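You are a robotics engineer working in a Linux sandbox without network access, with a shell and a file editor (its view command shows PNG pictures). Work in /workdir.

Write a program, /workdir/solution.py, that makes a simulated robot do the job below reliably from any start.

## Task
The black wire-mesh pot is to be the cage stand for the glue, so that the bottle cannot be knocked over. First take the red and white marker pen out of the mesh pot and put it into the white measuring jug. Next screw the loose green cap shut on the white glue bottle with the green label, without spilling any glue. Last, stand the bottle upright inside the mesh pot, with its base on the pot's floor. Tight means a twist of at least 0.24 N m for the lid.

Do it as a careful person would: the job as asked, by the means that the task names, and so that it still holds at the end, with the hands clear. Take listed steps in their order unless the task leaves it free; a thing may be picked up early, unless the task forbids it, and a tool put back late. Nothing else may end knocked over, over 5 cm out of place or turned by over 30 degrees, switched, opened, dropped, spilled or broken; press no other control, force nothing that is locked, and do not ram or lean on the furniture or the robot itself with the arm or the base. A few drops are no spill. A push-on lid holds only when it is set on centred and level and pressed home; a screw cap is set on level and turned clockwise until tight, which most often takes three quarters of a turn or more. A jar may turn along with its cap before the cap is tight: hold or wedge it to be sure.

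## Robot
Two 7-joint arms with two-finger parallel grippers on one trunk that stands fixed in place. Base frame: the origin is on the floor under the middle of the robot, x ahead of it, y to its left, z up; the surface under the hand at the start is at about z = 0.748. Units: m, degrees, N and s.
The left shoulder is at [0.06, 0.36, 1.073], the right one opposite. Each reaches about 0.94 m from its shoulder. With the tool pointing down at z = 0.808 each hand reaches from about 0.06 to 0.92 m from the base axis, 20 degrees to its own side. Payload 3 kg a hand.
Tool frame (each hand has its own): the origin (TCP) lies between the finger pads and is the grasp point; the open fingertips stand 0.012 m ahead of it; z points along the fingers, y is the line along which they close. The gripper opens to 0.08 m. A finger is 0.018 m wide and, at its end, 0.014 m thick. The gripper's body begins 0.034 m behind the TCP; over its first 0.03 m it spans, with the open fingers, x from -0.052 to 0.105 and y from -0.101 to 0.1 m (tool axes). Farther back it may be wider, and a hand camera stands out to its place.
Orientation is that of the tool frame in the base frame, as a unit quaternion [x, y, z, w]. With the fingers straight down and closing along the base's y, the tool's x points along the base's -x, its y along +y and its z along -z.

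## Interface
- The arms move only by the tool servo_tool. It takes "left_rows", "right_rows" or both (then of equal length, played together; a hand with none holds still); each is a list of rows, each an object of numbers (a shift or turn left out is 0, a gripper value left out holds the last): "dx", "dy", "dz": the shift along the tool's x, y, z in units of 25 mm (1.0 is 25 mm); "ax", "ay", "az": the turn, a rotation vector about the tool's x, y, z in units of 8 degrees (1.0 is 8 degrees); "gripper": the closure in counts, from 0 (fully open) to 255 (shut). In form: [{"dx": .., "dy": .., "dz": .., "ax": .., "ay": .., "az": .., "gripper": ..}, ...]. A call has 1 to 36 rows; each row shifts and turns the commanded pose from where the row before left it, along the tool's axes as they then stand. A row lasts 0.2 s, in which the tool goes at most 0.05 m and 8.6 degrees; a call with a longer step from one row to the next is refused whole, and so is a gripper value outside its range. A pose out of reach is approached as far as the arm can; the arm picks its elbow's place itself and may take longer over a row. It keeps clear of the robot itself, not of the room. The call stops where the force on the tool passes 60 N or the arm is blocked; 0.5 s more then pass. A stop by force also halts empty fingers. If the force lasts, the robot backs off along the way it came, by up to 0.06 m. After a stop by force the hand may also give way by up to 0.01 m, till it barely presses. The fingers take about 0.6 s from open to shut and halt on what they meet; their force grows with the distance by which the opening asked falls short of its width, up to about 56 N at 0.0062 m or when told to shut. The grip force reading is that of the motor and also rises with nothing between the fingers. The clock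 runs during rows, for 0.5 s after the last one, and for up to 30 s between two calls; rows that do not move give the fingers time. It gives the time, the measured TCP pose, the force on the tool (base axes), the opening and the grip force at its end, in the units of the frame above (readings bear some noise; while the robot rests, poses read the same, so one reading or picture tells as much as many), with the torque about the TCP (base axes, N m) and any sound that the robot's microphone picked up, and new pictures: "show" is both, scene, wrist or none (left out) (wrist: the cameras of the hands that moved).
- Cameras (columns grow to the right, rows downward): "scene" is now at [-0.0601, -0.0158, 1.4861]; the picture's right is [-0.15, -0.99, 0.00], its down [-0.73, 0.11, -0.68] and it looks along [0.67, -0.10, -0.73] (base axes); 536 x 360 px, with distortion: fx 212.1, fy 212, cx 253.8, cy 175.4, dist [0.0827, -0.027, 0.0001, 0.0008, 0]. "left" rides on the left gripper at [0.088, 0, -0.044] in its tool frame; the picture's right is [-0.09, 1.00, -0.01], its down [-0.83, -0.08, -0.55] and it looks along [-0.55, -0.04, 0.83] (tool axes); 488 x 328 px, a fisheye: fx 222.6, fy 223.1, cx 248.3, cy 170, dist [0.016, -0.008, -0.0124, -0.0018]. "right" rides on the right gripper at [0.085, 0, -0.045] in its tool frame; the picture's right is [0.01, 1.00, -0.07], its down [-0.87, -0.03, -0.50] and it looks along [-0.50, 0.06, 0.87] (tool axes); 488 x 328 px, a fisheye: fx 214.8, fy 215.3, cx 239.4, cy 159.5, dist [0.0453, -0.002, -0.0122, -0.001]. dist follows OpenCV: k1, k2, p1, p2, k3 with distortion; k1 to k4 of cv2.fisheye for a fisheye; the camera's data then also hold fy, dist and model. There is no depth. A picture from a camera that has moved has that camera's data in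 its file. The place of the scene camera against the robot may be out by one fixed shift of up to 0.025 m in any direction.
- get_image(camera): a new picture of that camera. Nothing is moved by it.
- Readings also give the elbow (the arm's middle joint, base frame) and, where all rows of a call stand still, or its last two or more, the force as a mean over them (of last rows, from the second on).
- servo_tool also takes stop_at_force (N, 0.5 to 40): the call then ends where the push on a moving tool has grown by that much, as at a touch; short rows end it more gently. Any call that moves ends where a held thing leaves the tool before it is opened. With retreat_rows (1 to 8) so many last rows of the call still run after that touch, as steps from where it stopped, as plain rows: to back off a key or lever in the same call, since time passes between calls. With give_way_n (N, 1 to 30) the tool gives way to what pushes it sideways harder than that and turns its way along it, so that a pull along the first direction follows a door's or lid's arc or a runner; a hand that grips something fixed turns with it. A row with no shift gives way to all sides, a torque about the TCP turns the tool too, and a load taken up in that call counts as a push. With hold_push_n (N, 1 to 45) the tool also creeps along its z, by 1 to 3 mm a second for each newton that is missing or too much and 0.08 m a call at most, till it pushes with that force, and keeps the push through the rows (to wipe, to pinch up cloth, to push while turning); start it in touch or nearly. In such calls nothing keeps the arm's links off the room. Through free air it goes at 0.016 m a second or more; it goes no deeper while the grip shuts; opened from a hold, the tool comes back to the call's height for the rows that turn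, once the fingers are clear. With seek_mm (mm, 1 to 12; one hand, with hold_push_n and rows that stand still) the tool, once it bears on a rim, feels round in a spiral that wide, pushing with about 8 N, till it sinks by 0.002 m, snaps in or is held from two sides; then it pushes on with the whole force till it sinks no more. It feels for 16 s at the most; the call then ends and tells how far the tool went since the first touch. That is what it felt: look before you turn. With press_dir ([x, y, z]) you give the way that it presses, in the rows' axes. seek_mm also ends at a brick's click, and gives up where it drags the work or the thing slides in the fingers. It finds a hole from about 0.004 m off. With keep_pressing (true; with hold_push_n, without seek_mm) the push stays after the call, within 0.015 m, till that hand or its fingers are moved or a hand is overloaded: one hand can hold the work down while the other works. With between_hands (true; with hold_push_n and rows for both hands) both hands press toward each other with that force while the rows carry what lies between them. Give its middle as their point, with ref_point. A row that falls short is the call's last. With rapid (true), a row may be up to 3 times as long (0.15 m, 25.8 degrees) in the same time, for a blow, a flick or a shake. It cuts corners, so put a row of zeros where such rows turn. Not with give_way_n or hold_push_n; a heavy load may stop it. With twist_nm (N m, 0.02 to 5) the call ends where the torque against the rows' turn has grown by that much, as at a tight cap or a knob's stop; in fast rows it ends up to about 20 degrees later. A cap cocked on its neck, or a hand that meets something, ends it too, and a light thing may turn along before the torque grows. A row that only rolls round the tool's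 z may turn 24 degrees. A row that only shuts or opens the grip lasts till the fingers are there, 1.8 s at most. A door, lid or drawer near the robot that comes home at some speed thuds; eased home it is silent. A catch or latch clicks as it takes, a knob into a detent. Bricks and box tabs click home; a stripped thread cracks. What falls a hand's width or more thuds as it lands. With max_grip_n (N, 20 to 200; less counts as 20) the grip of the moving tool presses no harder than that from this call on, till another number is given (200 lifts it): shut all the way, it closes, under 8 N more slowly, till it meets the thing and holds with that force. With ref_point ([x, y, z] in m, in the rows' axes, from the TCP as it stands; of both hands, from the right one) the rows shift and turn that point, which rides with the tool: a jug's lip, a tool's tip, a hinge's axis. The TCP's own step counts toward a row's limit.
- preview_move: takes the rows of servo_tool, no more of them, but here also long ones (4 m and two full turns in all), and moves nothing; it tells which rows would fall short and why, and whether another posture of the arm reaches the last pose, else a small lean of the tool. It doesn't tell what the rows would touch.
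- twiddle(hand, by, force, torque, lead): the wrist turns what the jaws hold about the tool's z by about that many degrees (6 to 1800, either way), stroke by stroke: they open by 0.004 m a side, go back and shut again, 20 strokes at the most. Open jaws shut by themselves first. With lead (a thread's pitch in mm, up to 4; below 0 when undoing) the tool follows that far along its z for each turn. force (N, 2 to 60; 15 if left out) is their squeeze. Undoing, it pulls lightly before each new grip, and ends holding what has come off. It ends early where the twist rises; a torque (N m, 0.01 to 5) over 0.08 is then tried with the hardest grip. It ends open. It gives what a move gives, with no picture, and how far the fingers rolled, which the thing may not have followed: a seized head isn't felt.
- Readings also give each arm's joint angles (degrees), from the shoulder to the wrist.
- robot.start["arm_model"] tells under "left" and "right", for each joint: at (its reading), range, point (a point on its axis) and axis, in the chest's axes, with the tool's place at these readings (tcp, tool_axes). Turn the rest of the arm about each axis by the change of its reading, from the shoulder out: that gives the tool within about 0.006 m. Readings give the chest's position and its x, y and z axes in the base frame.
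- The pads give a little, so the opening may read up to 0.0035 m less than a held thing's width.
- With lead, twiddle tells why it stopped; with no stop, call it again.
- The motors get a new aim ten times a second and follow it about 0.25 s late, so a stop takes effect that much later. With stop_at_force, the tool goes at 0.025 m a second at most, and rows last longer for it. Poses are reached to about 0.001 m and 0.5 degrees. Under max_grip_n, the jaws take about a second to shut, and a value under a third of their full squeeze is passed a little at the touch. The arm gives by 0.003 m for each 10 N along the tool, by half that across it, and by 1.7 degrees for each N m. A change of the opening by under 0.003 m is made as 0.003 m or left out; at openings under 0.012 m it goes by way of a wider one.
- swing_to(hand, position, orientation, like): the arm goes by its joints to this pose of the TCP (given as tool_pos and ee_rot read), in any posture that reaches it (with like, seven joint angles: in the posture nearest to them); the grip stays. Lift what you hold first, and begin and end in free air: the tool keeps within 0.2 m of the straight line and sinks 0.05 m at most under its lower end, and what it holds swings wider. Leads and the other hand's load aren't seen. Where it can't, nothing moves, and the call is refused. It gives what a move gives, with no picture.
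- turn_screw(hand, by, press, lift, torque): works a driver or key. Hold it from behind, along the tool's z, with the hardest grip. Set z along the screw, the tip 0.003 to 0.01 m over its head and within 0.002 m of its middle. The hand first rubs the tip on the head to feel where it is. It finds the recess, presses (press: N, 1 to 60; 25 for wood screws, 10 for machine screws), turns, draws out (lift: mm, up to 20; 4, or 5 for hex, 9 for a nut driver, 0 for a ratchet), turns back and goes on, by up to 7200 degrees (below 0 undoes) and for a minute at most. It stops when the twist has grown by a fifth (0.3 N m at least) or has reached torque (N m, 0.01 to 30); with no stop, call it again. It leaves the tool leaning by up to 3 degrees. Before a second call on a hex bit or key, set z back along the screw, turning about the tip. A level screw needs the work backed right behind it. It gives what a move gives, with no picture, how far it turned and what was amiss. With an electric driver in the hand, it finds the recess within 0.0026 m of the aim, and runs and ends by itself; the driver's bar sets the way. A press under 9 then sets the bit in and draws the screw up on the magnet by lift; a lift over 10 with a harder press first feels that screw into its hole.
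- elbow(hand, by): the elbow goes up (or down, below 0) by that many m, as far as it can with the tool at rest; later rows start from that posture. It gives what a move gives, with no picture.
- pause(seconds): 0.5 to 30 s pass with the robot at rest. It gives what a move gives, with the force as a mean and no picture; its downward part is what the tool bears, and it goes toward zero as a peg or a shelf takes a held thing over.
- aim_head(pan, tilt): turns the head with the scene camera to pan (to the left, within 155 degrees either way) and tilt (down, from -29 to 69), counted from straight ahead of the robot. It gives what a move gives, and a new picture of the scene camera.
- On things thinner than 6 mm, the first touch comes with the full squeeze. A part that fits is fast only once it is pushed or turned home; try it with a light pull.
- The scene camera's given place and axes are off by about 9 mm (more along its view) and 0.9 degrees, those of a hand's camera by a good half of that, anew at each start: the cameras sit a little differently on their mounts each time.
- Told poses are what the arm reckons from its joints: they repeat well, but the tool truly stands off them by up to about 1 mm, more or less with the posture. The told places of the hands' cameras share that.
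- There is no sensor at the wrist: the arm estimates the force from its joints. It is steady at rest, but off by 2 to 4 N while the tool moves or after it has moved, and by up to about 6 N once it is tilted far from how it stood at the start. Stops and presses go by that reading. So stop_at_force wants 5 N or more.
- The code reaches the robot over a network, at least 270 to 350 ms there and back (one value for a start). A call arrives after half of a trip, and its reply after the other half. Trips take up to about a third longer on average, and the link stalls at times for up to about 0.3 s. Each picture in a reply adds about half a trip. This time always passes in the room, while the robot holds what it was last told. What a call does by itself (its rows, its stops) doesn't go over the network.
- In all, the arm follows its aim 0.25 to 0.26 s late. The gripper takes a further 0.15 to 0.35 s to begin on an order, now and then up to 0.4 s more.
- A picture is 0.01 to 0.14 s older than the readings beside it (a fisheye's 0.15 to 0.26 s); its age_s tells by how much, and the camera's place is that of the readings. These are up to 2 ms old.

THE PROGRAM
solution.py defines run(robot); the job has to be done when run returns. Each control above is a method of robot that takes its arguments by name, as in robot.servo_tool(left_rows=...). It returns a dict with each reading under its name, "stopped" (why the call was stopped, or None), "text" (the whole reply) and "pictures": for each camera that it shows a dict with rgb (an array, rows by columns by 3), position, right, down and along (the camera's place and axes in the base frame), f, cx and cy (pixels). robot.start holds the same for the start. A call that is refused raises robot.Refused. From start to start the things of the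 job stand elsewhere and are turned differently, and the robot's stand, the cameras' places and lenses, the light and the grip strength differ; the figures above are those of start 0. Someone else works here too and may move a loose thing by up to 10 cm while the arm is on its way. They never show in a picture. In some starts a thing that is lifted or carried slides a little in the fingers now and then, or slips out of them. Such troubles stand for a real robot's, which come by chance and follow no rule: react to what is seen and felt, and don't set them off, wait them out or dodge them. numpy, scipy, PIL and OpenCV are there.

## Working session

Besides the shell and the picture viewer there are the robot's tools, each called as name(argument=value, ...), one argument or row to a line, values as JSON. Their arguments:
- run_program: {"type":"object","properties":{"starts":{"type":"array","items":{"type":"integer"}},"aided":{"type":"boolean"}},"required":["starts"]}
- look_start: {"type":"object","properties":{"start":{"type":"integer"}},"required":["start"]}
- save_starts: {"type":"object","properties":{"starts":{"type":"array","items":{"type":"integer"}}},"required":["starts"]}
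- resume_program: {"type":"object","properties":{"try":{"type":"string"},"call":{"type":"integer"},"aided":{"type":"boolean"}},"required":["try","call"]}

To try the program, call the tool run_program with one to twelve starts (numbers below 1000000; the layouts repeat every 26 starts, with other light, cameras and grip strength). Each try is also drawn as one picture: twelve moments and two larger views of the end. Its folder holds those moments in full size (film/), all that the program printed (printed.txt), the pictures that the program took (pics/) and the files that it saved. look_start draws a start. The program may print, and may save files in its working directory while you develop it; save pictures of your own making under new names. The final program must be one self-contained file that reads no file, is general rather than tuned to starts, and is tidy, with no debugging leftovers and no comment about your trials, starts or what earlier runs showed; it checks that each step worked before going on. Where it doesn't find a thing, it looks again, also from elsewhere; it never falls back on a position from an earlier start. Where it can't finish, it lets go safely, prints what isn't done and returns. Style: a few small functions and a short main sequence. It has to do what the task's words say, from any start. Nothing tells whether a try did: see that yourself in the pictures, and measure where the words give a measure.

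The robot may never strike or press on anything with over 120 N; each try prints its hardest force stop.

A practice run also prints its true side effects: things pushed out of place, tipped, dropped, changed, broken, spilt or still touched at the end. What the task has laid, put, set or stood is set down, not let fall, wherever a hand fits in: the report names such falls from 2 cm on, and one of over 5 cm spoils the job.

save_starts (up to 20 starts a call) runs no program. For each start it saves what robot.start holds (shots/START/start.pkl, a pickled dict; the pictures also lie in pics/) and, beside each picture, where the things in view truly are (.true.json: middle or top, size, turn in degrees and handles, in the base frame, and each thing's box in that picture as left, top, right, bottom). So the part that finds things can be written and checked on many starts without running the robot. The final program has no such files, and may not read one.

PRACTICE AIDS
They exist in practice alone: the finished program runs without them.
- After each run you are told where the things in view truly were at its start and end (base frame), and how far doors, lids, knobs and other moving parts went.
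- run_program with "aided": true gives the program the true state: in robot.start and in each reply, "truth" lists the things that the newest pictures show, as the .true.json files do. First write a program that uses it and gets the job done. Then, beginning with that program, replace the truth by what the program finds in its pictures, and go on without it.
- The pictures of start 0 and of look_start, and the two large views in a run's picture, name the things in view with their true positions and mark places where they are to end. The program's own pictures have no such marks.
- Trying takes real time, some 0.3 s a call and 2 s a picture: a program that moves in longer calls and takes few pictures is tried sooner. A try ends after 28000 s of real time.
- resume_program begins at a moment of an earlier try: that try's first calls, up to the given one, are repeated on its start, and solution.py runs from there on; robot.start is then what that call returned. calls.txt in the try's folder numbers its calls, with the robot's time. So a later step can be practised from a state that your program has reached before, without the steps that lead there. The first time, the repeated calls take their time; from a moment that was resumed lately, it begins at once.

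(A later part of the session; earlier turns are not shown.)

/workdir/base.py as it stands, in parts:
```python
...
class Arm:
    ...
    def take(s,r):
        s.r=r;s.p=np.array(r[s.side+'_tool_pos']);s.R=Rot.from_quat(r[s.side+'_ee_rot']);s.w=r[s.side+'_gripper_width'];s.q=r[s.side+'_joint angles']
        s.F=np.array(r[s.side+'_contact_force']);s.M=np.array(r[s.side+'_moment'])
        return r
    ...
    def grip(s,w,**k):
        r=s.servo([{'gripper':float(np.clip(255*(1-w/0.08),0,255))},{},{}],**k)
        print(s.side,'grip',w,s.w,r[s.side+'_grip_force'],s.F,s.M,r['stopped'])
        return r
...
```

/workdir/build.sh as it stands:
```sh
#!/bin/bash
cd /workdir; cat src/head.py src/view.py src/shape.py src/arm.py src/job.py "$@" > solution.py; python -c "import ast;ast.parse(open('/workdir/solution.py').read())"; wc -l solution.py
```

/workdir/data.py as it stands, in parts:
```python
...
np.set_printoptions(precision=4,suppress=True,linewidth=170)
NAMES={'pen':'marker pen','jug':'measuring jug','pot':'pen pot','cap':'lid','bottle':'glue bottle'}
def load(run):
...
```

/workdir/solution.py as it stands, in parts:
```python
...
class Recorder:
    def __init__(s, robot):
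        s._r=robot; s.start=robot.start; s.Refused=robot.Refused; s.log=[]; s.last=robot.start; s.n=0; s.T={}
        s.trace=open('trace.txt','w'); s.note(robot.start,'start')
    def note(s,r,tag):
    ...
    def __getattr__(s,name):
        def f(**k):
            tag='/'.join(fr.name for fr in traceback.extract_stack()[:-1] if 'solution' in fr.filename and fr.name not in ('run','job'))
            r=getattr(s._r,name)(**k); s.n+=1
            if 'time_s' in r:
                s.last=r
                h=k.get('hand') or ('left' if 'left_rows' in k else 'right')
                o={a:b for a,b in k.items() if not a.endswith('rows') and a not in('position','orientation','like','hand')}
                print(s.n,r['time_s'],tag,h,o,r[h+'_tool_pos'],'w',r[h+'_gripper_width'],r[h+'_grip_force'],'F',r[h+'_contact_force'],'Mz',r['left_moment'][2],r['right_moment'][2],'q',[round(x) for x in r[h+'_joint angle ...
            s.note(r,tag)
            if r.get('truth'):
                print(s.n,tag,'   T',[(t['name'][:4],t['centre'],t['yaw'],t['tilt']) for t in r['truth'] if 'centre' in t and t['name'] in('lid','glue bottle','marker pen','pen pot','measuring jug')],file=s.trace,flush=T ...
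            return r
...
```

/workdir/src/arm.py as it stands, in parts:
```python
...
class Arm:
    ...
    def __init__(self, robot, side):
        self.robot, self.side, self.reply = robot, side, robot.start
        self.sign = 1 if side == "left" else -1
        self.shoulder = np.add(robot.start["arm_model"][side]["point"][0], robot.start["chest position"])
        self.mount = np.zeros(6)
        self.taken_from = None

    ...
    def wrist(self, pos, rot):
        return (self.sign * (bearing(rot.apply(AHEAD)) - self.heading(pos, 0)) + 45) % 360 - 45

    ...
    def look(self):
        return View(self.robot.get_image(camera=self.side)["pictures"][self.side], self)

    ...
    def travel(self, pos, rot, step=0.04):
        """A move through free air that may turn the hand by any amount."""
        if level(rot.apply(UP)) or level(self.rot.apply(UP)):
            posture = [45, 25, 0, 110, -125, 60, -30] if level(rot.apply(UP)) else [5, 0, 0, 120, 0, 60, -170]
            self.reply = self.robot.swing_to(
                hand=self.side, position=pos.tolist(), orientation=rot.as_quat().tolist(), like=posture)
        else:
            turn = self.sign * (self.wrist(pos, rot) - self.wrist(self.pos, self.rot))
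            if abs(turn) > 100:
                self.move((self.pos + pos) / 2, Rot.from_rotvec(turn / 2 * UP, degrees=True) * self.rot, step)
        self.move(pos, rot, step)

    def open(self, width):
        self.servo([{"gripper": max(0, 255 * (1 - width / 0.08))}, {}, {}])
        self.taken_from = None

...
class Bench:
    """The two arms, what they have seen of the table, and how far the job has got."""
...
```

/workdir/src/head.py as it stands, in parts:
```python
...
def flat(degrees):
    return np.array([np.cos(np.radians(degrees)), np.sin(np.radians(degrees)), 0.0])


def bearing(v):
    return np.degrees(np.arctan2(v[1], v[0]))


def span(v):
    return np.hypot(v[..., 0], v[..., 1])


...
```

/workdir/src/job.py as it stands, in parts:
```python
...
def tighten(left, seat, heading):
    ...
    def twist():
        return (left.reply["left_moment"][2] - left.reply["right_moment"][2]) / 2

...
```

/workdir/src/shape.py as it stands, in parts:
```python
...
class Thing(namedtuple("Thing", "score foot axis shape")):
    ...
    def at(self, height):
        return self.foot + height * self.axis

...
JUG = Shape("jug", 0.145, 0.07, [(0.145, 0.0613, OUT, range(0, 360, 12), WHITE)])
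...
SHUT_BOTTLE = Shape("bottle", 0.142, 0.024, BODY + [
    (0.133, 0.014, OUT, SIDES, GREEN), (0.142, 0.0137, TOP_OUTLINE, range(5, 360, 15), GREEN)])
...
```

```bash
s=s[:a]+'''exec(compile(''.join(open(f'src/{n}.py').read() for n in('head','view','shape','arm','job')),'solution.py','exec'))
from types import SimpleNamespace as NS
def mk(e,M=None):
    s=e['state'];c=e['cam']
    v=View(e['pic'],NS(pos=np.array(s[c+'_tool_pos']),rot=Rot.from_quat(s[c+'_ee_rot']),width=s[c+'_gripper_width'],mount=np.zeros(6) if M is None else M[c]));v.e=e;return v
def surv(L,M=None): return [mk(e,M) for e in L if e['cam']!='scene' and e['tag'][:5]=='surve']
def bench_of(M,V):
    b=Bench(NS(start=pickle.load(open('shots/0/start.pkl','rb'))));b.height=M['z'];b.strip=bare_strip(V,b.height)
    b.things=find_things(V,grid(b.over((b.strip[1]+0.19,-0.1)),(0.25,0.7),0.005));return b
'''
open('/workdir/data.py','w').write(s)
E
cat > t5.py <<'E'
from data import *
import time
from multiprocessing import Pool
def f(run):
    L=load('runs/'+run[4:]);M=pickle.load(open(run,'rb'));V=surv(L,M);e=V[-1].e;t=time.time()
    b=bench_of(M,V);out=run[13:]+f' strip {bearing(b.strip[0]):.0f} {b.strip[1]:.2f} {b.strip[2]:.2f}';T=b.things
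    for n in NAMES: out+=f" {n[0]} "+(f"{T[k].score:.2f}/{span(T[k].foot-foot(e,n,0))*1000:.0f}" if (k:=n.replace('pen','marker')) in T else 'MISSING')
    d=T['handle'].foot-T['jug'].foot;out+=f" h {span(d):.3f} {(bearing(d)-e['T']['measuring jug']['yaw']+180)%360-180:.0f}"
    out+=f' {time.time()-t:.0f}s';t=time.time()
    G=lambda g: f'{g.arm.side[0]}{g.lean}/{g.cost:.0f}' if g else 'NONE'
    def plan(th,goal): lift=b.lift(th,goal);return f' {G(roomiest(b,th,top_grips(b,th,goal,lift)))} {lift:.2f}'
    out+=' | M'+plan(T['marker'],T['jug'].foot);del T['marker']
    bottle,cap=T['bottle'],T['cap']
    spot,h=b.free_spot(b.right,bottle,WAIST,87,lambda spot,heading:b.left.reaches(spot+0.22*UP,attitude(heading-36)) and not(span(spot-cap.foot)<0.115 or b.lift(bottle,spot)>SKIM))
    out+=f' | {(spot-bottle.foot)[:2].round(2)} {h:.0f}'+plan(bottle,spot);T['bottle']=bottle._replace(foot=spot,shape=SHUT_BOTTLE)
    out+=' | C '+G(roomiest(b,cap,[g for g in top_grips(b,cap,cap.foot,0.2) if g.arm is b.left and not g.lean]));del T['cap']
    return out+' | B'+plan(T['bottle'],T['pot'].foot)+f' {time.time()-t:.0f}s'
cv2.setNumThreads(1)
for o in Pool(2).map(f,sorted(glob.glob('cal/*'))): print(o)
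E
./build.sh src/rec.py; OMP_NUM_THREADS=1 python t5.py 2>&1 | tail -24
```

```text
780 solution.py
0 strip -2 0.54 0.80 p 0.79/1 j 0.70/1 p 0.49/2 c 0.88/1 b 0.78/0 h 0.094 4 8s | M r0/1 0.17 | [-0.02 -0.05] 5 l0/1 0.01 | C l0/4 | B l0/1 0.13 0s
1 strip -3 0.58 0.85 p 0.72/1 j 0.71/0 p 0.53/1 c 0.91/1 b 0.79/1 h 0.094 -3 7s | M r28/29 0.17 | [0. 0.] -12 r0/1 0.01 | C l0/1 | B l16/18 0.13 0s
10 strip 7 0.61 0.87 p 0.62/2 j 0.67/1 p 0.53/1 c 0.83/1 b 0.72/1 h 0.097 2 7s | M r32/34 0.17 | [-0.05 -0.06] 12 l0/1 0.01 | C l0/4 | B l16/17 0.13 0s
2 strip -1 0.59 0.86 p 0.55/1 j 0.64/3 p 0.52/1 c 0.88/1 b 0.50/1 h 0.094 -6 33s | M r4/5 0.17 | [0. 0.] -8 r0/1 0.01 | C l0/1 | B l0/1 0.13 0s
26 strip -2 0.54 0.81 p 0.74/2 j 0.74/1 p 0.47/2 c 0.85/1 b 0.72/1 h 0.094 2 7s | M r0/1 0.17 | [-0.02 -0.05] 5 l0/1 0.01 | C l0/4 | B l0/1 0.13 0s
3 strip -7 0.53 0.80 p 0.72/2 j 0.68/2 p 0.59/1 c 0.89/1 b 0.57/1 h 0.091 3 7s | M r0/1 0.17 | [0. 0.] -2 r0/1 0.01 | C l0/1 | B r0/1 0.13 0s
4 strip 4 0.54 0.81 p 0.59/1 j 0.55/1 p 0.64/1 c 0.73/1 b 0.77/1 h 0.093 -3 11s | M r4/5 0.17 | [ 0.01 -0.07] 11 l0/1 0.01 | C l0/4 | B l0/1 0.13 0s
5 strip -2 0.56 0.83 p 0.70/1 j 0.70/2 p 0.52/1 c 0.91/1 b 0.72/1 h 0.094 -4 7s | M r0/1 0.17 | [ 0.01 -0.1 ] 5 l0/1 0.01 | C l0/4 | B l0/1 0.13 0s
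6 strip 2 0.60 0.86 p 0.63/3 j 0.63/2 p 0.56/2 c 0.90/1 b 0.75/2 h 0.093 3 7s | M r0/1 0.17 | [ 0.   -0.06] 7 l0/1 0.01 | C l0/1 | B r20/22 0.13 0s
8 strip 3 0.61 0.88 p 0.67/1 j 0.71/1 p 0.55/0 c 0.88/1 b 0.60/1 h 0.093 2 6s | M r20/22 0.17 | [0. 0.] -1 l0/1 0.01 | C l0/1 | B r20/22 0.13 0s
11 strip 1 0.59 0.86 p 0.47/2 j 0.69/1 p 0.50/1 c 0.90/2 b 0.70/1 h 0.097 -4 31s | M r4/5 0.17 | [0. 0.] -6 r0/1 0.01 | C l0/1 | B r4/5 0.13 0s
12 strip 2 0.62 0.89 p 0.62/2 j 0.72/2 p 0.54/1 c 0.89/0 b 0.61/1 h 0.095 3 6s | M r0/2 0.17 | [-0.04  0.01] -2 l4/6 0.01 | C l0/1 | B l12/14 0.13 0s
13 strip -4 0.56 0.83 p 0.77/1 j 0.73/2 p 0.54/1 c 0.91/0 b 0.73/1 h 0.092 -1 7s | M r0/1 0.17 | [-0.03  0.06] -11 r0/1 0.01 | C l0/1 | B r0/1 0.13 0s
14 strip 2 0.61 0.88 p 0.64/2 j 0.65/1 p 0.51/1 c 0.90/1 b 0.72/1 h 0.098 -4 7s | M r4/5 0.17 | [0.01 0.  ] 6 l0/1 0.01 | C l0/1 | B r4/6 0.13 0s
15 strip 5 0.56 0.82 p 0.56/1 j 0.67/1 p 0.53/0 c 0.88/1 b 0.68/0 h 0.094 3 7s | M l12/17 0.17 | [-0.06 -0.12] 13 l0/1 0.01 | C l0/4 | B l0/1 0.13 0s
16 strip 0 0.54 0.80 p 0.67/1 j 0.70/4 p 0.56/1 c 0.90/1 b 0.69/1 h 0.095 -3 7s | M r0/1 0.17 | [0. 0.] 1 l0/1 0.01 | C l0/1 | B r0/1 0.13 0s
17 strip -5 0.57 0.83 p 0.78/1 j 0.65/1 p 0.49/1 c 0.91/1 b 0.65/1 h 0.093 1 7s | M r0/1 0.17 | [-0.03  0.02] -9 r0/2 0.01 | C l0/1 | B r0/1 0.13 0s
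18 strip -4 0.53 0.80 p 0.74/1 j 0.73/1 p 0.59/1 c 0.91/1 b 0.74/1 h 0.097 0 7s | M r0/1 0.17 | [0. 0.] 8 l0/1 0.01 | C l0/4 | B r0/1 0.13 0s
20 strip -3 0.61 0.87 p 0.59/1 j 0.52/2 p 0.50/2 c 0.91/1 b 0.69/1 h 0.095 0 7s | M r0/1 0.17 | [-0.03  0.04] -6 l16/18 0.01 | C l0/1 | B r16/18 0.13 0s
21 strip 0 0.62 0.89 p 0.86/1 j 0.66/1 p 0.50/1 c 0.91/1 b 0.73/0 h 0.096 3 7s | M r0/1 0.17 | [0. 0.] 0 l0/1 0.01 | C l0/1 | B l0/1 0.13 0s
22 strip -5 0.61 0.88 p 0.67/1 j 0.73/1 p 0.63/1 c 0.91/1 b 0.78/0 h 0.094 -3 7s | M r0/3 0.17 | [0.02 0.04] -16 r0/1 0.01 | C l0/1 | B r0/1 0.13 0s
9 strip -4 0.56 0.83 p 0.81/1 j 0.74/0 p 0.57/2 c 0.91/1 b 0.66/1 h 0.094 3 7s | M r0/1 0.17 | [0.   0.01] -8 r0/2 0.01 | C l0/1 | B r0/1 0.13 0s
```

```bash
cd /workdir; cat > src/rec.py <<'E'

import pickle, traceback, time
TN={'marker':'marker pen','jug':'measuring jug','pot':'pen pot','cap':'lid','bottle':'glue bottle'}
class Recorder:
    def __init__(s, robot):
        s._r=robot; s.start=robot.start; s.Refused=robot.Refused; s.log=[]; s.last=robot.start; s.n=0; s.T={}; s.sv=0; s.prev=None; s.hook=None
        s.trace=open('trace.txt','w'); s.note(robot.start,'start')
    def say(s,*a): print(s.n,*a,file=s.trace,flush=True)
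    def note(s,r,tag):
        for t in r.get('truth') or []:
            s.T[t['name']]=t
        for c,p in (r.get('pictures') or {}).items():
            q=dict(p); q['png']=cv2.imencode('.png',q.pop('rgb'))[1]
            s.log.append(dict(n=s.n,sv=s.sv,tag=tag,cam=c,pic=q,truth=r.get('truth'),state={k:v for k,v in s.last.items() if k not in('pictures','text','truth')}))
    def __getattr__(s,name):
        def f(**k):
            tag='/'.join(fr.name for fr in traceback.extract_stack()[:-1] if 'solution' in fr.filename and fr.name not in ('run','job','servo','line','w'))
            try: r=(s.hook and s.hook(name,tag,k)) or getattr(s._r,name)(**k)
            except s.Refused as e: s.say(tag,'REFUSED',e,k if name=='swing_to' else '');raise
            s.n+=1
            if 'time_s' in r:
                s.last=r
                h=k.get('hand') or ('left' if 'left_rows' in k else 'right')
                o={a:b for a,b in k.items() if not a.endswith('rows') and a not in('position','orientation','like','hand')}
                s.say(r['time_s'],tag,h[0],o or '',r[h+'_tool_pos'],'w',r[h+'_gripper_width'],r[h+'_grip_force'],'F',r[h+'_contact_force'],'Mz',r['left_moment'][2],r['right_moment'][2],'q',[round(x) for x in r[h+'_joint angles']],(r['stopped'] or '')[:80],r.get('heard') or '')
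            s.note(r,tag)
            T={n:(t.get('centre'),t['yaw'],t.get('tilt')) for n in TN for t in[s.T.get(TN[n])] if t and 'centre' in t}
            ch={n:v for n,v in T.items() if not s.prev or s.prev.get(n)!=v}
            if ch: s.say('   T',ch)
            s.prev={**(s.prev or {}),**T}
            return r
        return f
def brief(t):
    tr=REC.T.get(TN[t.shape.name]);c=t.at(t.shape.length/2);e=''
    if tr:
        p=np.array(tr.get('centre') or tr['top'])-(t.shape is JUG)*0.014*flat(tr['yaw']);e=f'e{span(c-p)*1000:.0f}'
    return f"{t.shape.name}{'S'*(t.shape is SHUT_BOTTLE)} {t.score:.2f} ({c[0]:.3f},{c[1]:.3f}) {e}"+(f" tilt{np.degrees(np.arccos(t.axis[2])):.0f}@{bearing(t.axis):.0f}" if t.axis[2]<0.999 else '')
def wrap():
    global recheck,roomiest
    sv,rc,ro=Bench.survey,recheck,roomiest
    def w(b,c):
        REC.bench=b;REC.sv=c
        try: sv(b,c)
        finally: REC.say('SURVEY',round(b.height,4),b.marker_in_jug,[brief(t) for n,t in b.things.items() if n in TN])
    Bench.survey=w
    def w(v,t,*a):
        r=rc(v,t,*a);REC.say('RECHECK',brief(r));return r
    recheck=w
    def w(b,t,g):
        r=ro(b,t,g);REC.say('GRIP',r and (r.arm.side,round(r.cost),r.lean,round(r.height,3),round(r.arm.wrist(r.pos,r.rot))));return r
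    roomiest=w
job=run
def run(robot):
    global REC
    REC=Recorder(robot);wrap()
    if 'inject' in globals(): inject(REC)
    try: job(REC)
    finally:
        b=REC.__dict__.get('bench')
        if b: REC.log[0]['cal']=dict(left=b.left.mount,right=b.right.mount,z=b.height)
        pickle.dump(REC.log,open('log.pkl','wb'))
E
./build.sh src/rec.py
```

```text
809 solution.py
```

run_program(
  starts=[13,10,17,23],
  aided=true,
)

```text
start 13: the program ran to its end; ended at 1904 s after 916 calls; force stops 0; side effects: glue bottle/cap on the floor; picture: runs/014_start13/film.png
truly, at the start (base frame, m): marker pen middle [0.605, -0.244, 0.83], turned -127.0 degrees; measuring jug middle [0.627, -0.462, 0.831], turned 126.0 degrees; glue bottle middle [0.728, -0.13, 0.827], turned -146.0 degrees; pen pot top [0.596, -0.229, 0.762], turned 127.0 degrees; pen pot middle [0.596, -0.229, 0.807], turned 127.0 degrees; lid middle [0.703, 0.227, 0.766], turned -82.0 degrees
truly, at the end (base frame, m): marker pen middle [0.639, -0.478, 0.83], turned -157.0 degrees; measuring jug middle [0.627, -0.462, 0.831], turned 126.0 degrees; glue bottle middle [0.698, -0.07, 0.827], turned -142.0 degrees; pen pot top [0.596, -0.229, 0.762], turned 127.0 degrees; pen pot middle [0.596, -0.229, 0.807], turned 127.0 degrees
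truly, parts that move: heat tool switch slides from 0 (shut) to 14 (open) mm: 0 at the start, 0 to 0 on the way, 0 at the end; paint box lid turns from 0 (shut) to 122 (open) degrees: 122 at the start, 122 to 122 on the way, 122 at the end; art book cover turns from 0 (shut) to 180 (open) degrees: -0 at the start, -0 to -0 on the way, -0 at the end
Trouble: stopped in row 4 (right hand): the held thing left the tool; the commanded pose is now the measured one
Trouble: stopped in row 4 (right hand): the held thing left the tool; the commanded pose is now the measured one
Trouble: the left hand does not get to [ 0.699 -0.07   0.978]
Trouble: the left hand does not get to [ 0.699 -0.07   0.978]
Trouble: the cap is not to be seen
Trouble: the cap is not to be seen
Trouble: the cap is not to be seen
Trouble: the cap is not to be seen
Trouble: the cap is not to be seen
Trouble: the cap is not to be seen
Trouble: the cap is not to be seen
Trouble: the cap is not to be seen
Trouble: the cap is not to be seen
Trouble: the cap is not to be seen
Trouble: the cap is not to be seen
Trouble: the cap is not to be seen
Trouble: the cap is not to be seen
Trouble: the cap is not to be seen
Not done: cap onto bottle, bottle into pot

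start 10: the program ran to its end; ended at 1940 s after 931 calls; force stops 0; side effects: none; picture: runs/014_start10/film.png
truly, at the start (base frame, m): marker pen middle [0.831, 0.037, 0.822], turned -55.0 degrees; measuring jug middle [0.799, -0.38, 0.823], turned -131.0 degrees; glue bottle middle [0.754, 0.234, 0.82], turned -162.0 degrees; pen pot top [0.814, 0.034, 0.755], turned -161.0 degrees
truly, at the end (base frame, m): marker pen middle [0.809, -0.37, 0.822], turned -45.0 degrees; measuring jug middle [0.799, -0.38, 0.823], turned -131.0 degrees; glue bottle middle [0.703, 0.174, 0.82], turned -167.0 degrees; pen pot top [0.814, 0.034, 0.755], turned -161.0 degrees
truly, parts that move: paint box lid turns from 0 (shut) to 122 (open) degrees: 122 at the start, 122 to 122 on the way, 122 at the end; heat tool switch slides from 0 (shut) to 14 (open) mm: 0 at the start, 0 to 0 on the way, 0 at the end; art book cover turns from 0 (shut) to 180 (open) degrees: -0 at the start, -0 to -0 on the way, -0 at the end
Trouble: stopped in row 5 (right hand): the held thing left the tool; the commanded pose is now the measured one
Trouble: stopped in row 10 (left hand): the held thing left the tool; the commanded pose is now the measured one
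Trouble: it found no way there; nothing moved
Trouble: stopped in row 8 (left hand): the held thing left the tool; the commanded pose is now the measured one
Trouble: it found no way there; nothing moved
Trouble: it found no way there; nothing moved
Trouble: stopped in row 4 (left hand): the held thing left the tool; the commanded pose is now the measured one
Trouble: no hand gets at the cap
Trouble: no hand gets at the cap
Trouble: no hand gets at the cap
Trouble: no hand gets at the cap
Trouble: no hand gets at the cap
Trouble: no hand gets at the cap
Trouble: no hand gets at the cap
Trouble: no hand gets at the cap
Trouble: no hand gets at the cap
Trouble: no hand gets at the cap
Trouble: no hand gets at the cap
Not done: cap onto bottle, bottle into pot

start 17: the program ran to its end; ended at 2094 s after 980 calls; force stops 0; side effects: glue bottle/cap on the floor; picture: runs/014_start17/film.png
truly, at the start (base frame, m): marker pen middle [0.72, -0.174, 0.824], turned 80.0 degrees; measuring jug middle [0.664, -0.649, 0.825], turned -161.0 degrees; glue bottle middle [0.761, -0.053, 0.821], turned 64.0 degrees; pen pot top [0.734, -0.183, 0.756], turned -26.0 degrees; lid middle [0.696, 0.198, 0.76], turned -80.0 degrees
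truly, at the end (base frame, m): marker pen middle [0.675, -0.643, 0.824], turned 56.0 degrees; measuring jug middle [0.664, -0.649, 0.825], turned -161.0 degrees; glue bottle middle [0.73, -0.038, 0.821], turned 66.0 degrees; pen pot top [0.734, -0.183, 0.756], turned -26.0 degrees; pen pot middle [0.734, -0.183, 0.801], turned -26.0 degrees
truly, parts that move: paint box lid turns from 0 (shut) to 122 (open) degrees: 122 at the start, 122 to 122 on the way, 122 at the end; heat tool switch slides from 0 (shut) to 14 (open) mm: 0 at the start, 0 to 0 on the way, 0 at the end; art book cover turns from 0 (shut) to 180 (open) degrees: -0 at the start, -0 to -0 on the way, -0 at the end
Trouble: stopped in row 4 (right hand): the held thing left the tool; the commanded pose is now the measured one
Trouble: stopped in row 12 (right hand): the held thing left the tool; the commanded pose is now the measured one
Trouble: the left hand does not get to [ 0.73  -0.034  0.973]
Trouble: the left hand does not get to [ 0.73  -0.035  0.973]
Trouble: the left hand does not get to [ 0.73  -0.036  0.973]
Trouble: stopped in row 7 (left hand): the held thing left the tool; the commanded pose is now the measured one
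Trouble: the left hand does not get to [ 0.73  -0.037  0.973]
Trouble: the cap is not to be seen
Trouble: the cap is not to be seen
Trouble: the cap is not to be seen
Trouble: the cap is not to be seen
Trouble: the cap is not to be seen
Trouble: the cap is not to be seen
Trouble: the cap is not to be seen
Trouble: the cap is not to be seen
Trouble: the cap is not to be seen
Trouble: the cap is not to be seen
Trouble: the cap is not to be seen
Not done: cap onto bottle, bottle into pot

start 23: the program ran to its end; ended at 3192 s after 1333 calls; force stops 0; side effects: none; picture: runs/014_start23/film.png
truly, at the start (base frame, m): marker pen middle [0.564, -0.271, 0.818], turned 113.0 degrees; measuring jug middle [0.637, -0.583, 0.819], turned -2.0 degrees; glue bottle middle [0.776, -0.155, 0.815], turned -106.0 degrees; pen pot top [0.581, -0.271, 0.75], turned 6.0 degrees; pen pot middle [0.581, -0.271, 0.795], turned 6.0 degrees
truly, at the end (base frame, m): marker pen middle [0.62, -0.583, 0.818], turned 23.0 degrees; measuring jug middle [0.637, -0.583, 0.819], turned -2.0 degrees; glue bottle middle [0.681, -0.117, 0.815], turned -67.0 degrees; pen pot top [0.581, -0.271, 0.75], turned 6.0 degrees; pen pot middle [0.581, -0.271, 0.795], turned 6.0 degrees; lid middle [0.676, 0.201, 0.754], turned -47.0 degrees
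truly, parts that move: heat tool switch slides from 0 (shut) to 14 (open) mm: 0 at the start, 0 to 0 on the way, 0 at the end; paint box lid turns from 0 (shut) to 122 (open) degrees: 122 at the start, 122 to 122 on the way, 122 at the end; art book cover turns from 0 (shut) to 180 (open) degrees: -0 at the start, -0 to -0 on the way, -0 at the end
Trouble: the left hand does not get to [ 0.685 -0.106  0.966]
Trouble: the left hand does not get to [ 0.685 -0.106  0.966]
Trouble: the left hand does not get to [ 0.686 -0.107  0.966]
Trouble: the left hand does not get to [ 0.685 -0.107  0.966]
Trouble: the left hand does not get to [ 0.685 -0.108  0.966]
Trouble: the left hand does not get to [ 0.685 -0.108  0.966]
Trouble: the left hand does not get to [ 0.684 -0.109  0.966]
Trouble: the left hand does not get to [ 0.684 -0.109  0.966]
Trouble: the left hand does not get to [ 0.684 -0.109  0.966]
Trouble: the left hand does not get to [ 0.684 -0.11   0.966]
Trouble: the left hand does not get to [ 0.684 -0.11   0.966]
Trouble: the left hand does not get to [ 0.684 -0.111  0.966]
Trouble: the left hand does not get to [ 0.684 -0.112  0.966]
Trouble: the left hand does not get to [ 0.683 -0.112  0.966]
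Trouble: the left hand does not get to [ 0.682 -0.111  0.966]
Trouble: the left hand does not get to [ 0.682 -0.112  0.966]
Trouble: the left hand does not get to [ 0.682 -0.113  0.966]
Trouble: the left hand does not get to [ 0.682 -0.117  0.966]
Not done: cap onto bottle, bottle into pot
```

```bash
cd /workdir; grep -m6 -B1 "set_cap_on" runs/014_start23/trace.txt | cut -c1-220; echo; for s in 13 17 10; do echo == $s; grep -A1 -E "left the tool|REFUSED" runs/014_start$s/trace.txt | grep -v "^--" | sed -E 's/ F \[.*Mz [-0-9.]+ [-0-9.]+//' | cut -c1-230; done
```

```text
148 339.1 cap_onto_bottle/hold_bottle/shut r {'max_grip_n': 40} [0.6814, -0.1054, 0.8055] w 0.0449 42.0 F [-0.5, -0.4, 0.6] Mz 0.06 -0.07 q [41, 47, -8, 112, -128, 69, -13]  
149 341.0 cap_onto_bottle/set_cap_on/travel/move l  [0.7169, 0.0299, 0.9662] w 0.0269 26.7 F [0.9, -1.1, -0.5] Mz 0.26 -0.11 q [164, -80, -88, 71, -81, 95, -118]  
149    T {'cap': ([0.718, 0.03, 0.959], -38.0, 0), 'bottle': ([0.685, -0.107, 0.815], -100.0, 0)}
150 342.0 cap_onto_bottle/set_cap_on/travel/move l  [0.7168, 0.029, 0.9657] w 0.0269 27.5 F [1.0, -1.4, 0.4] Mz -0.02 -0.13 q [164, -79, -90, 71, -79, 93, -119]  
--
218 504.8 cap_onto_bottle/hold_bottle/shut r {'max_grip_n': 40} [0.6817, -0.1052, 0.8064] w 0.0449 39.7 F [-0.3, 0.1, 0.0] Mz 0.06 -0.11 q [40, 47, -7, 112, -128, 69, -14]  
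219 506.7 cap_onto_bottle/set_cap_on/travel/move l  [0.7167, 0.0281, 0.9668] w 0.0269 24.8 F [1.4, -1.0, -1.1] Mz 0.24 -0.08 q [164, -79, -90, 71, -80, 94, -119]  
219    T {'cap': ([0.718, 0.028, 0.959], -38.0, 0)}
220 507.7 cap_onto_bottle/set_cap_on/travel/move l  [0.7155, 0.0276, 0.9669] w 0.0269 24.9 F [1.4, 0.1, -0.4] Mz 0.09 -0.08 q [164, -79, -90, 71, -80, 94, -119]  
--
286    T {'bottle': ([0.686, -0.107, 0.815], -100.0, 0)}
287 670.8 cap_onto_bottle/set_cap_on/travel/move l  [0.7176, 0.0295, 0.9654] w 0.0269 27.4 F [0.7, -0.7, 0.1] Mz 0.18 0.0 q [164, -79, -90, 71, -80, 94, -119]  
287    T {'cap': ([0.718, 0.029, 0.958], -39.0, 0), 'bottle': ([0.686, -0.108, 0.815], -100.0, 0)}
288 671.9 cap_onto_bottle/set_cap_on/travel/move l  [0.7174, 0.0288, 0.9656] w 0.0269 28.1 F [2.2, 0.9, 0.0] Mz 0.12 0.01 q [164, -79, -90, 71, -80, 94, -119]  

== 13
41 92.9 marker_into_jug/carry/pick/move r  [0.6031, -0.2443, 0.9526] w 0.006 0.2 q [26, 10, -15, 125, 4, 46, -167] stopped in row 4 (right hand): the held thing left the tool; the commanded pose  
41    T {'marker': ([0.604, -0.244, 0.83], -98.0, 91)}
91 190.8 marker_into_jug/carry/pick/move r  [0.6009, -0.2438, 0.9628] w 0.0138 0.1 q [73, 18, -63, 124, 22, 49, -180] stopped in row 4 (right hand): the held thing left the tool; the commanded pose  
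91    T {'marker': ([0.604, -0.243, 0.83], -111.0, 91)}
259 545.6 make_safe/touch l {'stop_at_force': 5} [0.7025, 0.2258, 0.9157] w 0.0221 0.0 q [133, -81, -91, 96, -81, 88, -128] stopped in row 20 (left hand): the held thing left the tool; the commanded pose  thud
259    T {'cap': ([0.677, 0.217, 0.766], -54.0, 0)}
== 17
43 99.0 marker_into_jug/carry/travel/move r  [0.7151, -0.2279, 1.0552] w 0.0 14.3 q [33, 24, -26, 91, 11, 68, -171] stopped in row 4 (right hand): the held thing left the tool; the commanded pose  thud
43    T {'marker': ([0.718, -0.202, 0.824], 8.0, 90)}
93 202.2 marker_into_jug/carry/travel/move r  [0.7043, -0.3684, 1.0558] w 0.0137 0.0 q [121, -44, -103, 95, -44, 78, -139] stopped in row 12 (right hand): the held thing left the tool; the commanded pose thud
93    T {'marker': ([0.707, -0.347, 0.821], 66.0, 91)}
261 565.3 make_safe/touch l {'stop_at_force': 5} [0.6968, 0.1978, 0.826] w 0.0221 0.1 q [137, -84, -100, 96, -85, 80, -127] stopped in row 12 (left hand): the held thing left the tool; the commanded pose  
261    T {'cap': ([0.659, 0.17, 0.761], -81.0, 4)}
447 989.4 cap_onto_bottle/pick/move l  [0.6504, 0.1697, 0.8955] w 0.0218 0.1 q [134, -76, -95, 106, -78, 81, -125] stopped in row 7 (left hand): the held thing left the tool; the commanded pose i 
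447    T {'cap': ([0.602, 0.159, 0.764], -88.0, 13)}
== 10
42 94.1 marker_into_jug/carry/pick/move r  [0.8291, 0.0357, 0.959] w 0.0085 0.1 q [37, 55, -15, 63, 3, 32, -162] stopped in row 5 (right hand): the held thing left the tool; the commanded pose  
42    T {'marker': ([0.832, 0.036, 0.822], -88.0, 91)}
194 430.1 cap_onto_bottle/pick/move l  [0.7005, 0.2985, 0.9327] w 0.02 0.0 q [125, -74, -93, 100, -75, 84, -98] stopped in row 10 (left hand): the held thing left the tool; the commanded pose  thud
194    T {'cap': ([0.761, 0.334, 0.761], -76.0, 176)}
245 cap_onto_bottle/turn_over/travel REFUSED it found no way there; nothing moved {'hand': 'left', 'position': [0.6899999999999998, 0.0, 1.0711792439964425], 'orientation': [0.5, -0.49999999999999983, 0.5000000000000001, 0.5], 'li
246 533.6 make_safe l  [0.7603, 0.3359, 1.0708] w 0.0268 26.4 q [134, -65, -90, 75, -66, 96, -136]  
300 654.5 cap_onto_bottle/turn_over/move l  [0.7602, 0.3336, 1.071] w 0.0066 0.1 q [135, -66, -90, 75, -66, 96, -137] stopped in row 8 (left hand): the held thing left the tool; the commanded pose i thud
300    T {'cap': ([0.751, 0.34, 0.76], -10.0, 174)}
351 cap_onto_bottle/turn_over/travel REFUSED it found no way there; nothing moved {'hand': 'left', 'position': [0.6899999999999998, 0.0, 1.0711792439964425], 'orientation': [0.5, -0.49999999999999983, 0.5000000000000001, 0.5], 'li
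352 757.6 make_safe l  [0.7505, 0.3383, 1.0704] w 0.0265 26.4 q [132, -65, -90, 78, -65, 95, -135]  
405 cap_onto_bottle/turn_over/travel REFUSED it found no way there; nothing moved {'hand': 'left', 'position': [0.6899999999999998, 0.0, 1.0711792439964425], 'orientation': [0.5, -0.49999999999999983, 0.5000000000000001, 0.5], 'li
406 878.2 make_safe l  [0.7513, 0.3388, 1.0714] w 0.0264 26.7 q [132, -65, -90, 78, -66, 96, -135]  
410 895.4 make_safe/touch l {'stop_at_force': 5} [0.7529, 0.3379, 0.7916] w 0.0196 0.0 q [132, -83, -106, 86, -81, 74, -131] stopped in row 23 (left hand): the held thing left the tool; the commanded pose  
410    T {'cap': ([0.76, 0.341, 0.765], -66.0, 90)}
461 1003.3 cap_onto_bottle/stand_up/travel/move l  [0.7568, 0.3438, 1.0767] w 0.0 30.7 q [125, -58, -93, 88, -64, 80, 32] stopped in row 4 (left hand): the held thing left the tool; the commanded pose i thud
461    T {'cap': ([0.842, 0.347, 0.781], -91.0, 86)}
```

```bash
cd /workdir; grep -E "^(259|26[0-6]) " runs/014_start13/trace.txt | sed -E 's/ F \[.*Mz [-0-9.]+ [-0-9.]+//; s/ q \[.*\]//' | cut -c1-150; echo; grep -E "'cap'" runs/014_start17/trace.txt | tail -22 | cut -c1-80; grep -E "^(51[0-9]|52[0-2]) [0-9]" runs/014_start17/trace.txt | sed -E 's/ Mz [-0-9.]+ [-0-9.]+//; s/ q \[.*\]//' | cut -c1-190; grep SURVEY runs/014_start10/trace.txt | sed -E "s/'jug.*'bottle[^']*'//" | head -10
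```

```text
259 545.6 make_safe/touch l {'stop_at_force': 5} [0.7025, 0.2258, 0.9157] w 0.0221 0.0 stopped in row 20 (left hand): the held thing left the tool; th
259    T {'cap': ([0.677, 0.217, 0.766], -54.0, 0)}
260 547.4 make_safe/let_go/open l  [0.7025, 0.2258, 0.9156] w 0.0471 0.1  
261 549.6 make_safe/let_go/move l  [0.7023, 0.2257, 0.9854] w 0.0471 0.1  
262 551.4 make_safe/let_go/park/move l  [0.7021, 0.2259, 1.0788] w 0.0471 0.1  
263 554.2 make_safe/let_go/park/travel/move l  [0.5003, 0.4294, 1.0786] w 0.0471 0.0  
264 555.8 make_safe r  [0.6953, -0.0685, 0.8184] w 0.0448 32.5  
265 557.6 make_safe/let_go/open r  [0.6953, -0.0685, 0.8184] w 0.0698 0.0  
266 559.8 make_safe/let_go/move r  [0.6266, -0.0563, 0.8222] w 0.0698 0.0  

384    T {'cap': ([0.763, 0.182, 0.962], -57.0, 0)}
385    T {'cap': ([0.763, 0.183, 0.962], -57.0, 0)}
391    T {'cap': ([0.745, 0.06, 0.96], -74.0, 0)}
392    T {'cap': ([0.744, 0.059, 0.96], -74.0, 0)}
394    T {'cap': ([0.744, 0.059, 0.957], -74.0, 0)}
395    T {'cap': ([0.651, 0.173, 0.957], -81.0, 0)}
396    T {'cap': ([0.651, 0.172, 0.849], -81.0, 0)}
397    T {'cap': ([0.651, 0.172, 0.766], -81.0, 0)}
398    T {'cap': ([0.651, 0.17, 0.76], -80.0, 0)}
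447    T {'cap': ([0.602, 0.159, 0.764], -88.0, 13)}
448    T {'cap': ([0.606, 0.16, 0.76], -89.0, 0)}
494    T {'cap': ([0.606, 0.159, 0.761], -88.0, 1)}
495    T {'cap': ([0.606, 0.161, 0.961], -88.0, 1)}
496    T {'cap': ([0.763, 0.18, 0.964], -61.0, 1)}
497    T {'cap': ([0.763, 0.181, 0.964], -61.0, 1)}
507    T {'cap': ([0.745, 0.059, 0.964], -75.0, 3)}
508    T {'cap': ([0.743, 0.058, 0.964], -75.0, 3)}
509    T {'cap': ([0.743, 0.058, 0.964], -76.0, 3)}
510    T {'cap': ([0.743, 0.058, 0.961], -76.0, 3)}
511    T {'cap': ([0.606, 0.159, 0.96], -85.0, 3)}
512    T {'cap': ([0.606, 0.16, 0.853], -85.0, 3)}
513    T {'cap': ([0.607, 0.16, 0.802], -85.0, 2)}
510 1125.7 make_safe/move l  [0.7434, 0.0578, 0.9689] w 0.0266 25.8 F [-0.7, -1.1, 0.4]  
511 1129.3 make_safe/travel/move l  [0.6055, 0.1588, 0.9684] w 0.0266 26.4 F [-1.4, 0.7, -0.4]  
512 1137.3 make_safe/touch l {'stop_at_force': 5} [0.6063, 0.1596, 0.8607] w 0.0266 26.1 F [-1.5, -0.3, -0.4]  
513 1142.0 make_safe/touch l {'stop_at_force': 5} [0.6068, 0.1598, 0.8097] w 0.0266 26.2 F [-2.4, 0.8, -0.5] stopped in row 19 (left hand): the force on the tool changed by as much as was a 
514 1143.8 make_safe/let_go/open l  [0.6064, 0.1599, 0.81] w 0.0517 0.0 F [-2.3, 0.7, -0.3]  thud, thud
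515 1146.0 make_safe/let_go/move l  [0.6066, 0.1595, 0.8802] w 0.0517 0.1 F [-2.9, -0.8, -0.7]  
516 1148.2 make_safe/let_go/park/move l  [0.6065, 0.1594, 1.0721] w 0.0517 0.0 F [-2.1, 0.4, -0.6]  
517 1151.0 make_safe/let_go/park/travel/move l  [0.4994, 0.4302, 1.0725] w 0.0517 0.0 F [-0.6, -0.3, -0.3]  
518 1152.6 make_safe r  [0.7268, -0.0367, 0.8139] w 0.0449 34.6 F [-2.5, -1.4, -2.2]  
519 1154.4 make_safe/let_go/open r  [0.7268, -0.0368, 0.8139] w 0.07 0.0 F [-2.4, -2.0, -2.1]  
520 1156.5 make_safe/let_go/move r  [0.6581, -0.0257, 0.8169] w 0.07 0.0 F [-2.1, -2.0, -2.4]  
521 1159.1 make_safe/let_go/park/move r  [0.657, -0.0256, 1.0726] w 0.07 0.0 F [-2.3, -2.9, -2.1]  
522 1163.0 make_safe/let_go/park/travel r  [0.5004, -0.4304, 1.0723] w 0.07 0.0 F [0.4, 1.3, -0.9]  
33 SURVEY 0.7512 False [, 'marker 0.60 (0.830,0.036) e2', 'cap 0.82 (0.699,0.300) e1']
84 SURVEY 0.7512 False [, 'marker 0.48 (0.831,0.032) e3', 'cap 0.85 (0.700,0.299) e0']
138 SURVEY 0.7512 True [, 'cap 0.78 (0.701,0.300) e2']
186 SURVEY 0.7512 True [, 'cap 0.90 (0.701,0.299) e1']
236 SURVEY 0.7512 True [, 'cap 0.87 (0.762,0.335) e1']
290 SURVEY 0.7512 True [, 'cap 0.89 (0.762,0.334) e1']
342 SURVEY 0.7512 True [, 'cap 0.88 (0.752,0.339) e1']
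396 SURVEY 0.7512 True [, 'cap 0.88 (0.753,0.339) e0']
451 SURVEY 0.7512 True [, 'cap 0.89 (0.760,0.340) e1 tilt90@-156']
503 SURVEY 0.7512 True [, 'cap 0.84 (0.869,0.348) e1 tilt90@11']
```

```bash
cd /workdir; grep -h "touch" runs/013_*/trace.txt | grep -v "   T" | sed -E 's/.* F (\[[^]]*\]).*/\1/' | awk -F, '{gsub(/]/,"",$3); printf "%s",$3}'; echo; grep -h -E "stop_at_force" runs/014_*/trace.txt | wc -l;  grep -h -E "as was a" runs/014_*/trace.txt | sed -E 's/^[0-9]+ [0-9.]+ ([^ ]*) .*\[.*, .*, (.*)\] w.* F \[.*, .*, ([^]]*)\] Mz.*/\2:\3/' | tr '\n' ' '; echo; grep -E "park/travel" runs/014_start13/trace.txt | head -8 | sed -E 's/ \[.* q / /'; grep -E "survey/travel/move r" runs/014_start13/trace.txt | head -7 | sed -E 's/ w .* q / /'; python -c "
import pickle;s=pickle.load(open('shots/0/start.pkl','rb'));print(s['arm_model']['left']['range'])"
```

```text
 0.7 0.0 1.3 0.8 -1.3 -0.2 2.2 2.3 2.7 3.9 1.1 0.8 0.1 1.2 0.0 0.3 1.0 0.3 0.1 -1.6 -1.4 -0.7 -0.6 -1.0 2.8 -1.4 -0.8 0.4 1.9 -1.0 0.3 0.5 1.0 -1.2 0.2 2.1 0.6 0.1 1.9 1.8 1.3 -0.2 0.2 1.0 1.8 1.0 1.9 1.7 0.8 2.0 1.5 2.5 0.0 -2.2 -0.9 -0.1 -2.0
207
0.8854:-0.4 0.7673:0.3 0.7669:1.5 0.8931:-0.4 0.7748:0.7 0.8947:-0.7 0.8872:-0.3 0.8004:1.0 0.777:-1.0 0.8097:-0.5 0.8806:-0.4 0.7618:2.2 0.7623:1.3 0.7617:-0.1 0.762:1.2 0.7627:1.8 0.7628:0.2 0.7614:2.2 0.7621:1.0 0.7618:1.8 0.7619:1.6 0.7618:1.1 0.7622:1.7 0.7624:1.7 0.7617:2.4 0.7611:3.1 0.7624:2.0 0.7625:2.2 0.762:1.7 
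2 5.1 survey/park/travel/move l  [22, -17, -12, 137, -4, 59, -80]  
3 7.9 survey/park/travel/move l  [22, -20, -30, 138, -11, 60, -150]  
18 37.3 survey/park/travel/move r  [5, -12, -6, 132, -18, 64, -70]  
19 40.5 survey/park/travel/move r  [17, -19, -25, 138, -9, 60, -152]  
32 63.7 survey/park/travel/move l  [58, -20, -53, 131, -32, 70, -59]  
33 66.8 survey/park/travel/move l  [64, -44, -63, 135, -40, 73, -127]  
46 101.2 make_safe/let_go/park/travel/move l  [64, -44, -62, 134, -40, 74, -127]  
51 110.9 make_safe/let_go/park/travel/move r  [14, -19, -21, 137, -8, 61, -153]  
4 11.3 survey/travel/move r  [0.6193, -0.4289, 1.0865] [-6, 2, -1, 114, 0, 64, -93]  
5 15.1 survey/travel/move r  [0.7206, -0.4009, 1.0477] [-10, 10, 7, 119, 2, 23, -185]  
7 18.4 survey/travel/move r  [0.7391, -0.1187, 1.0486] [11, 27, 11, 87, -10, 57, -140]  
8 19.8 survey/travel/move r  [0.7405, -0.1209, 1.0474] [11, 27, 11, 87, -10, 57, -140]  
10 23.5 survey/travel/move r  [0.6798, -0.4003, 1.0678] [-1, 13, -3, 102, 1, 65, -94]  
12 26.8 survey/travel/move r  [0.6004, -0.2597, 1.0733] [10, 0, 1, 118, 0, 62, -19]  
13 28.9 survey/travel/move r  [0.5196, -0.1199, 1.0784] [16, -10, 12, 131, -4, 50, 31]  
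[[-164.0, 164.0], [-99.0, 99.0], [-164.0, 164.0], [6.0, 174.0], [-164.0, 164.0], [-33.0, 179.0], [-209.0, 119.0]]
```

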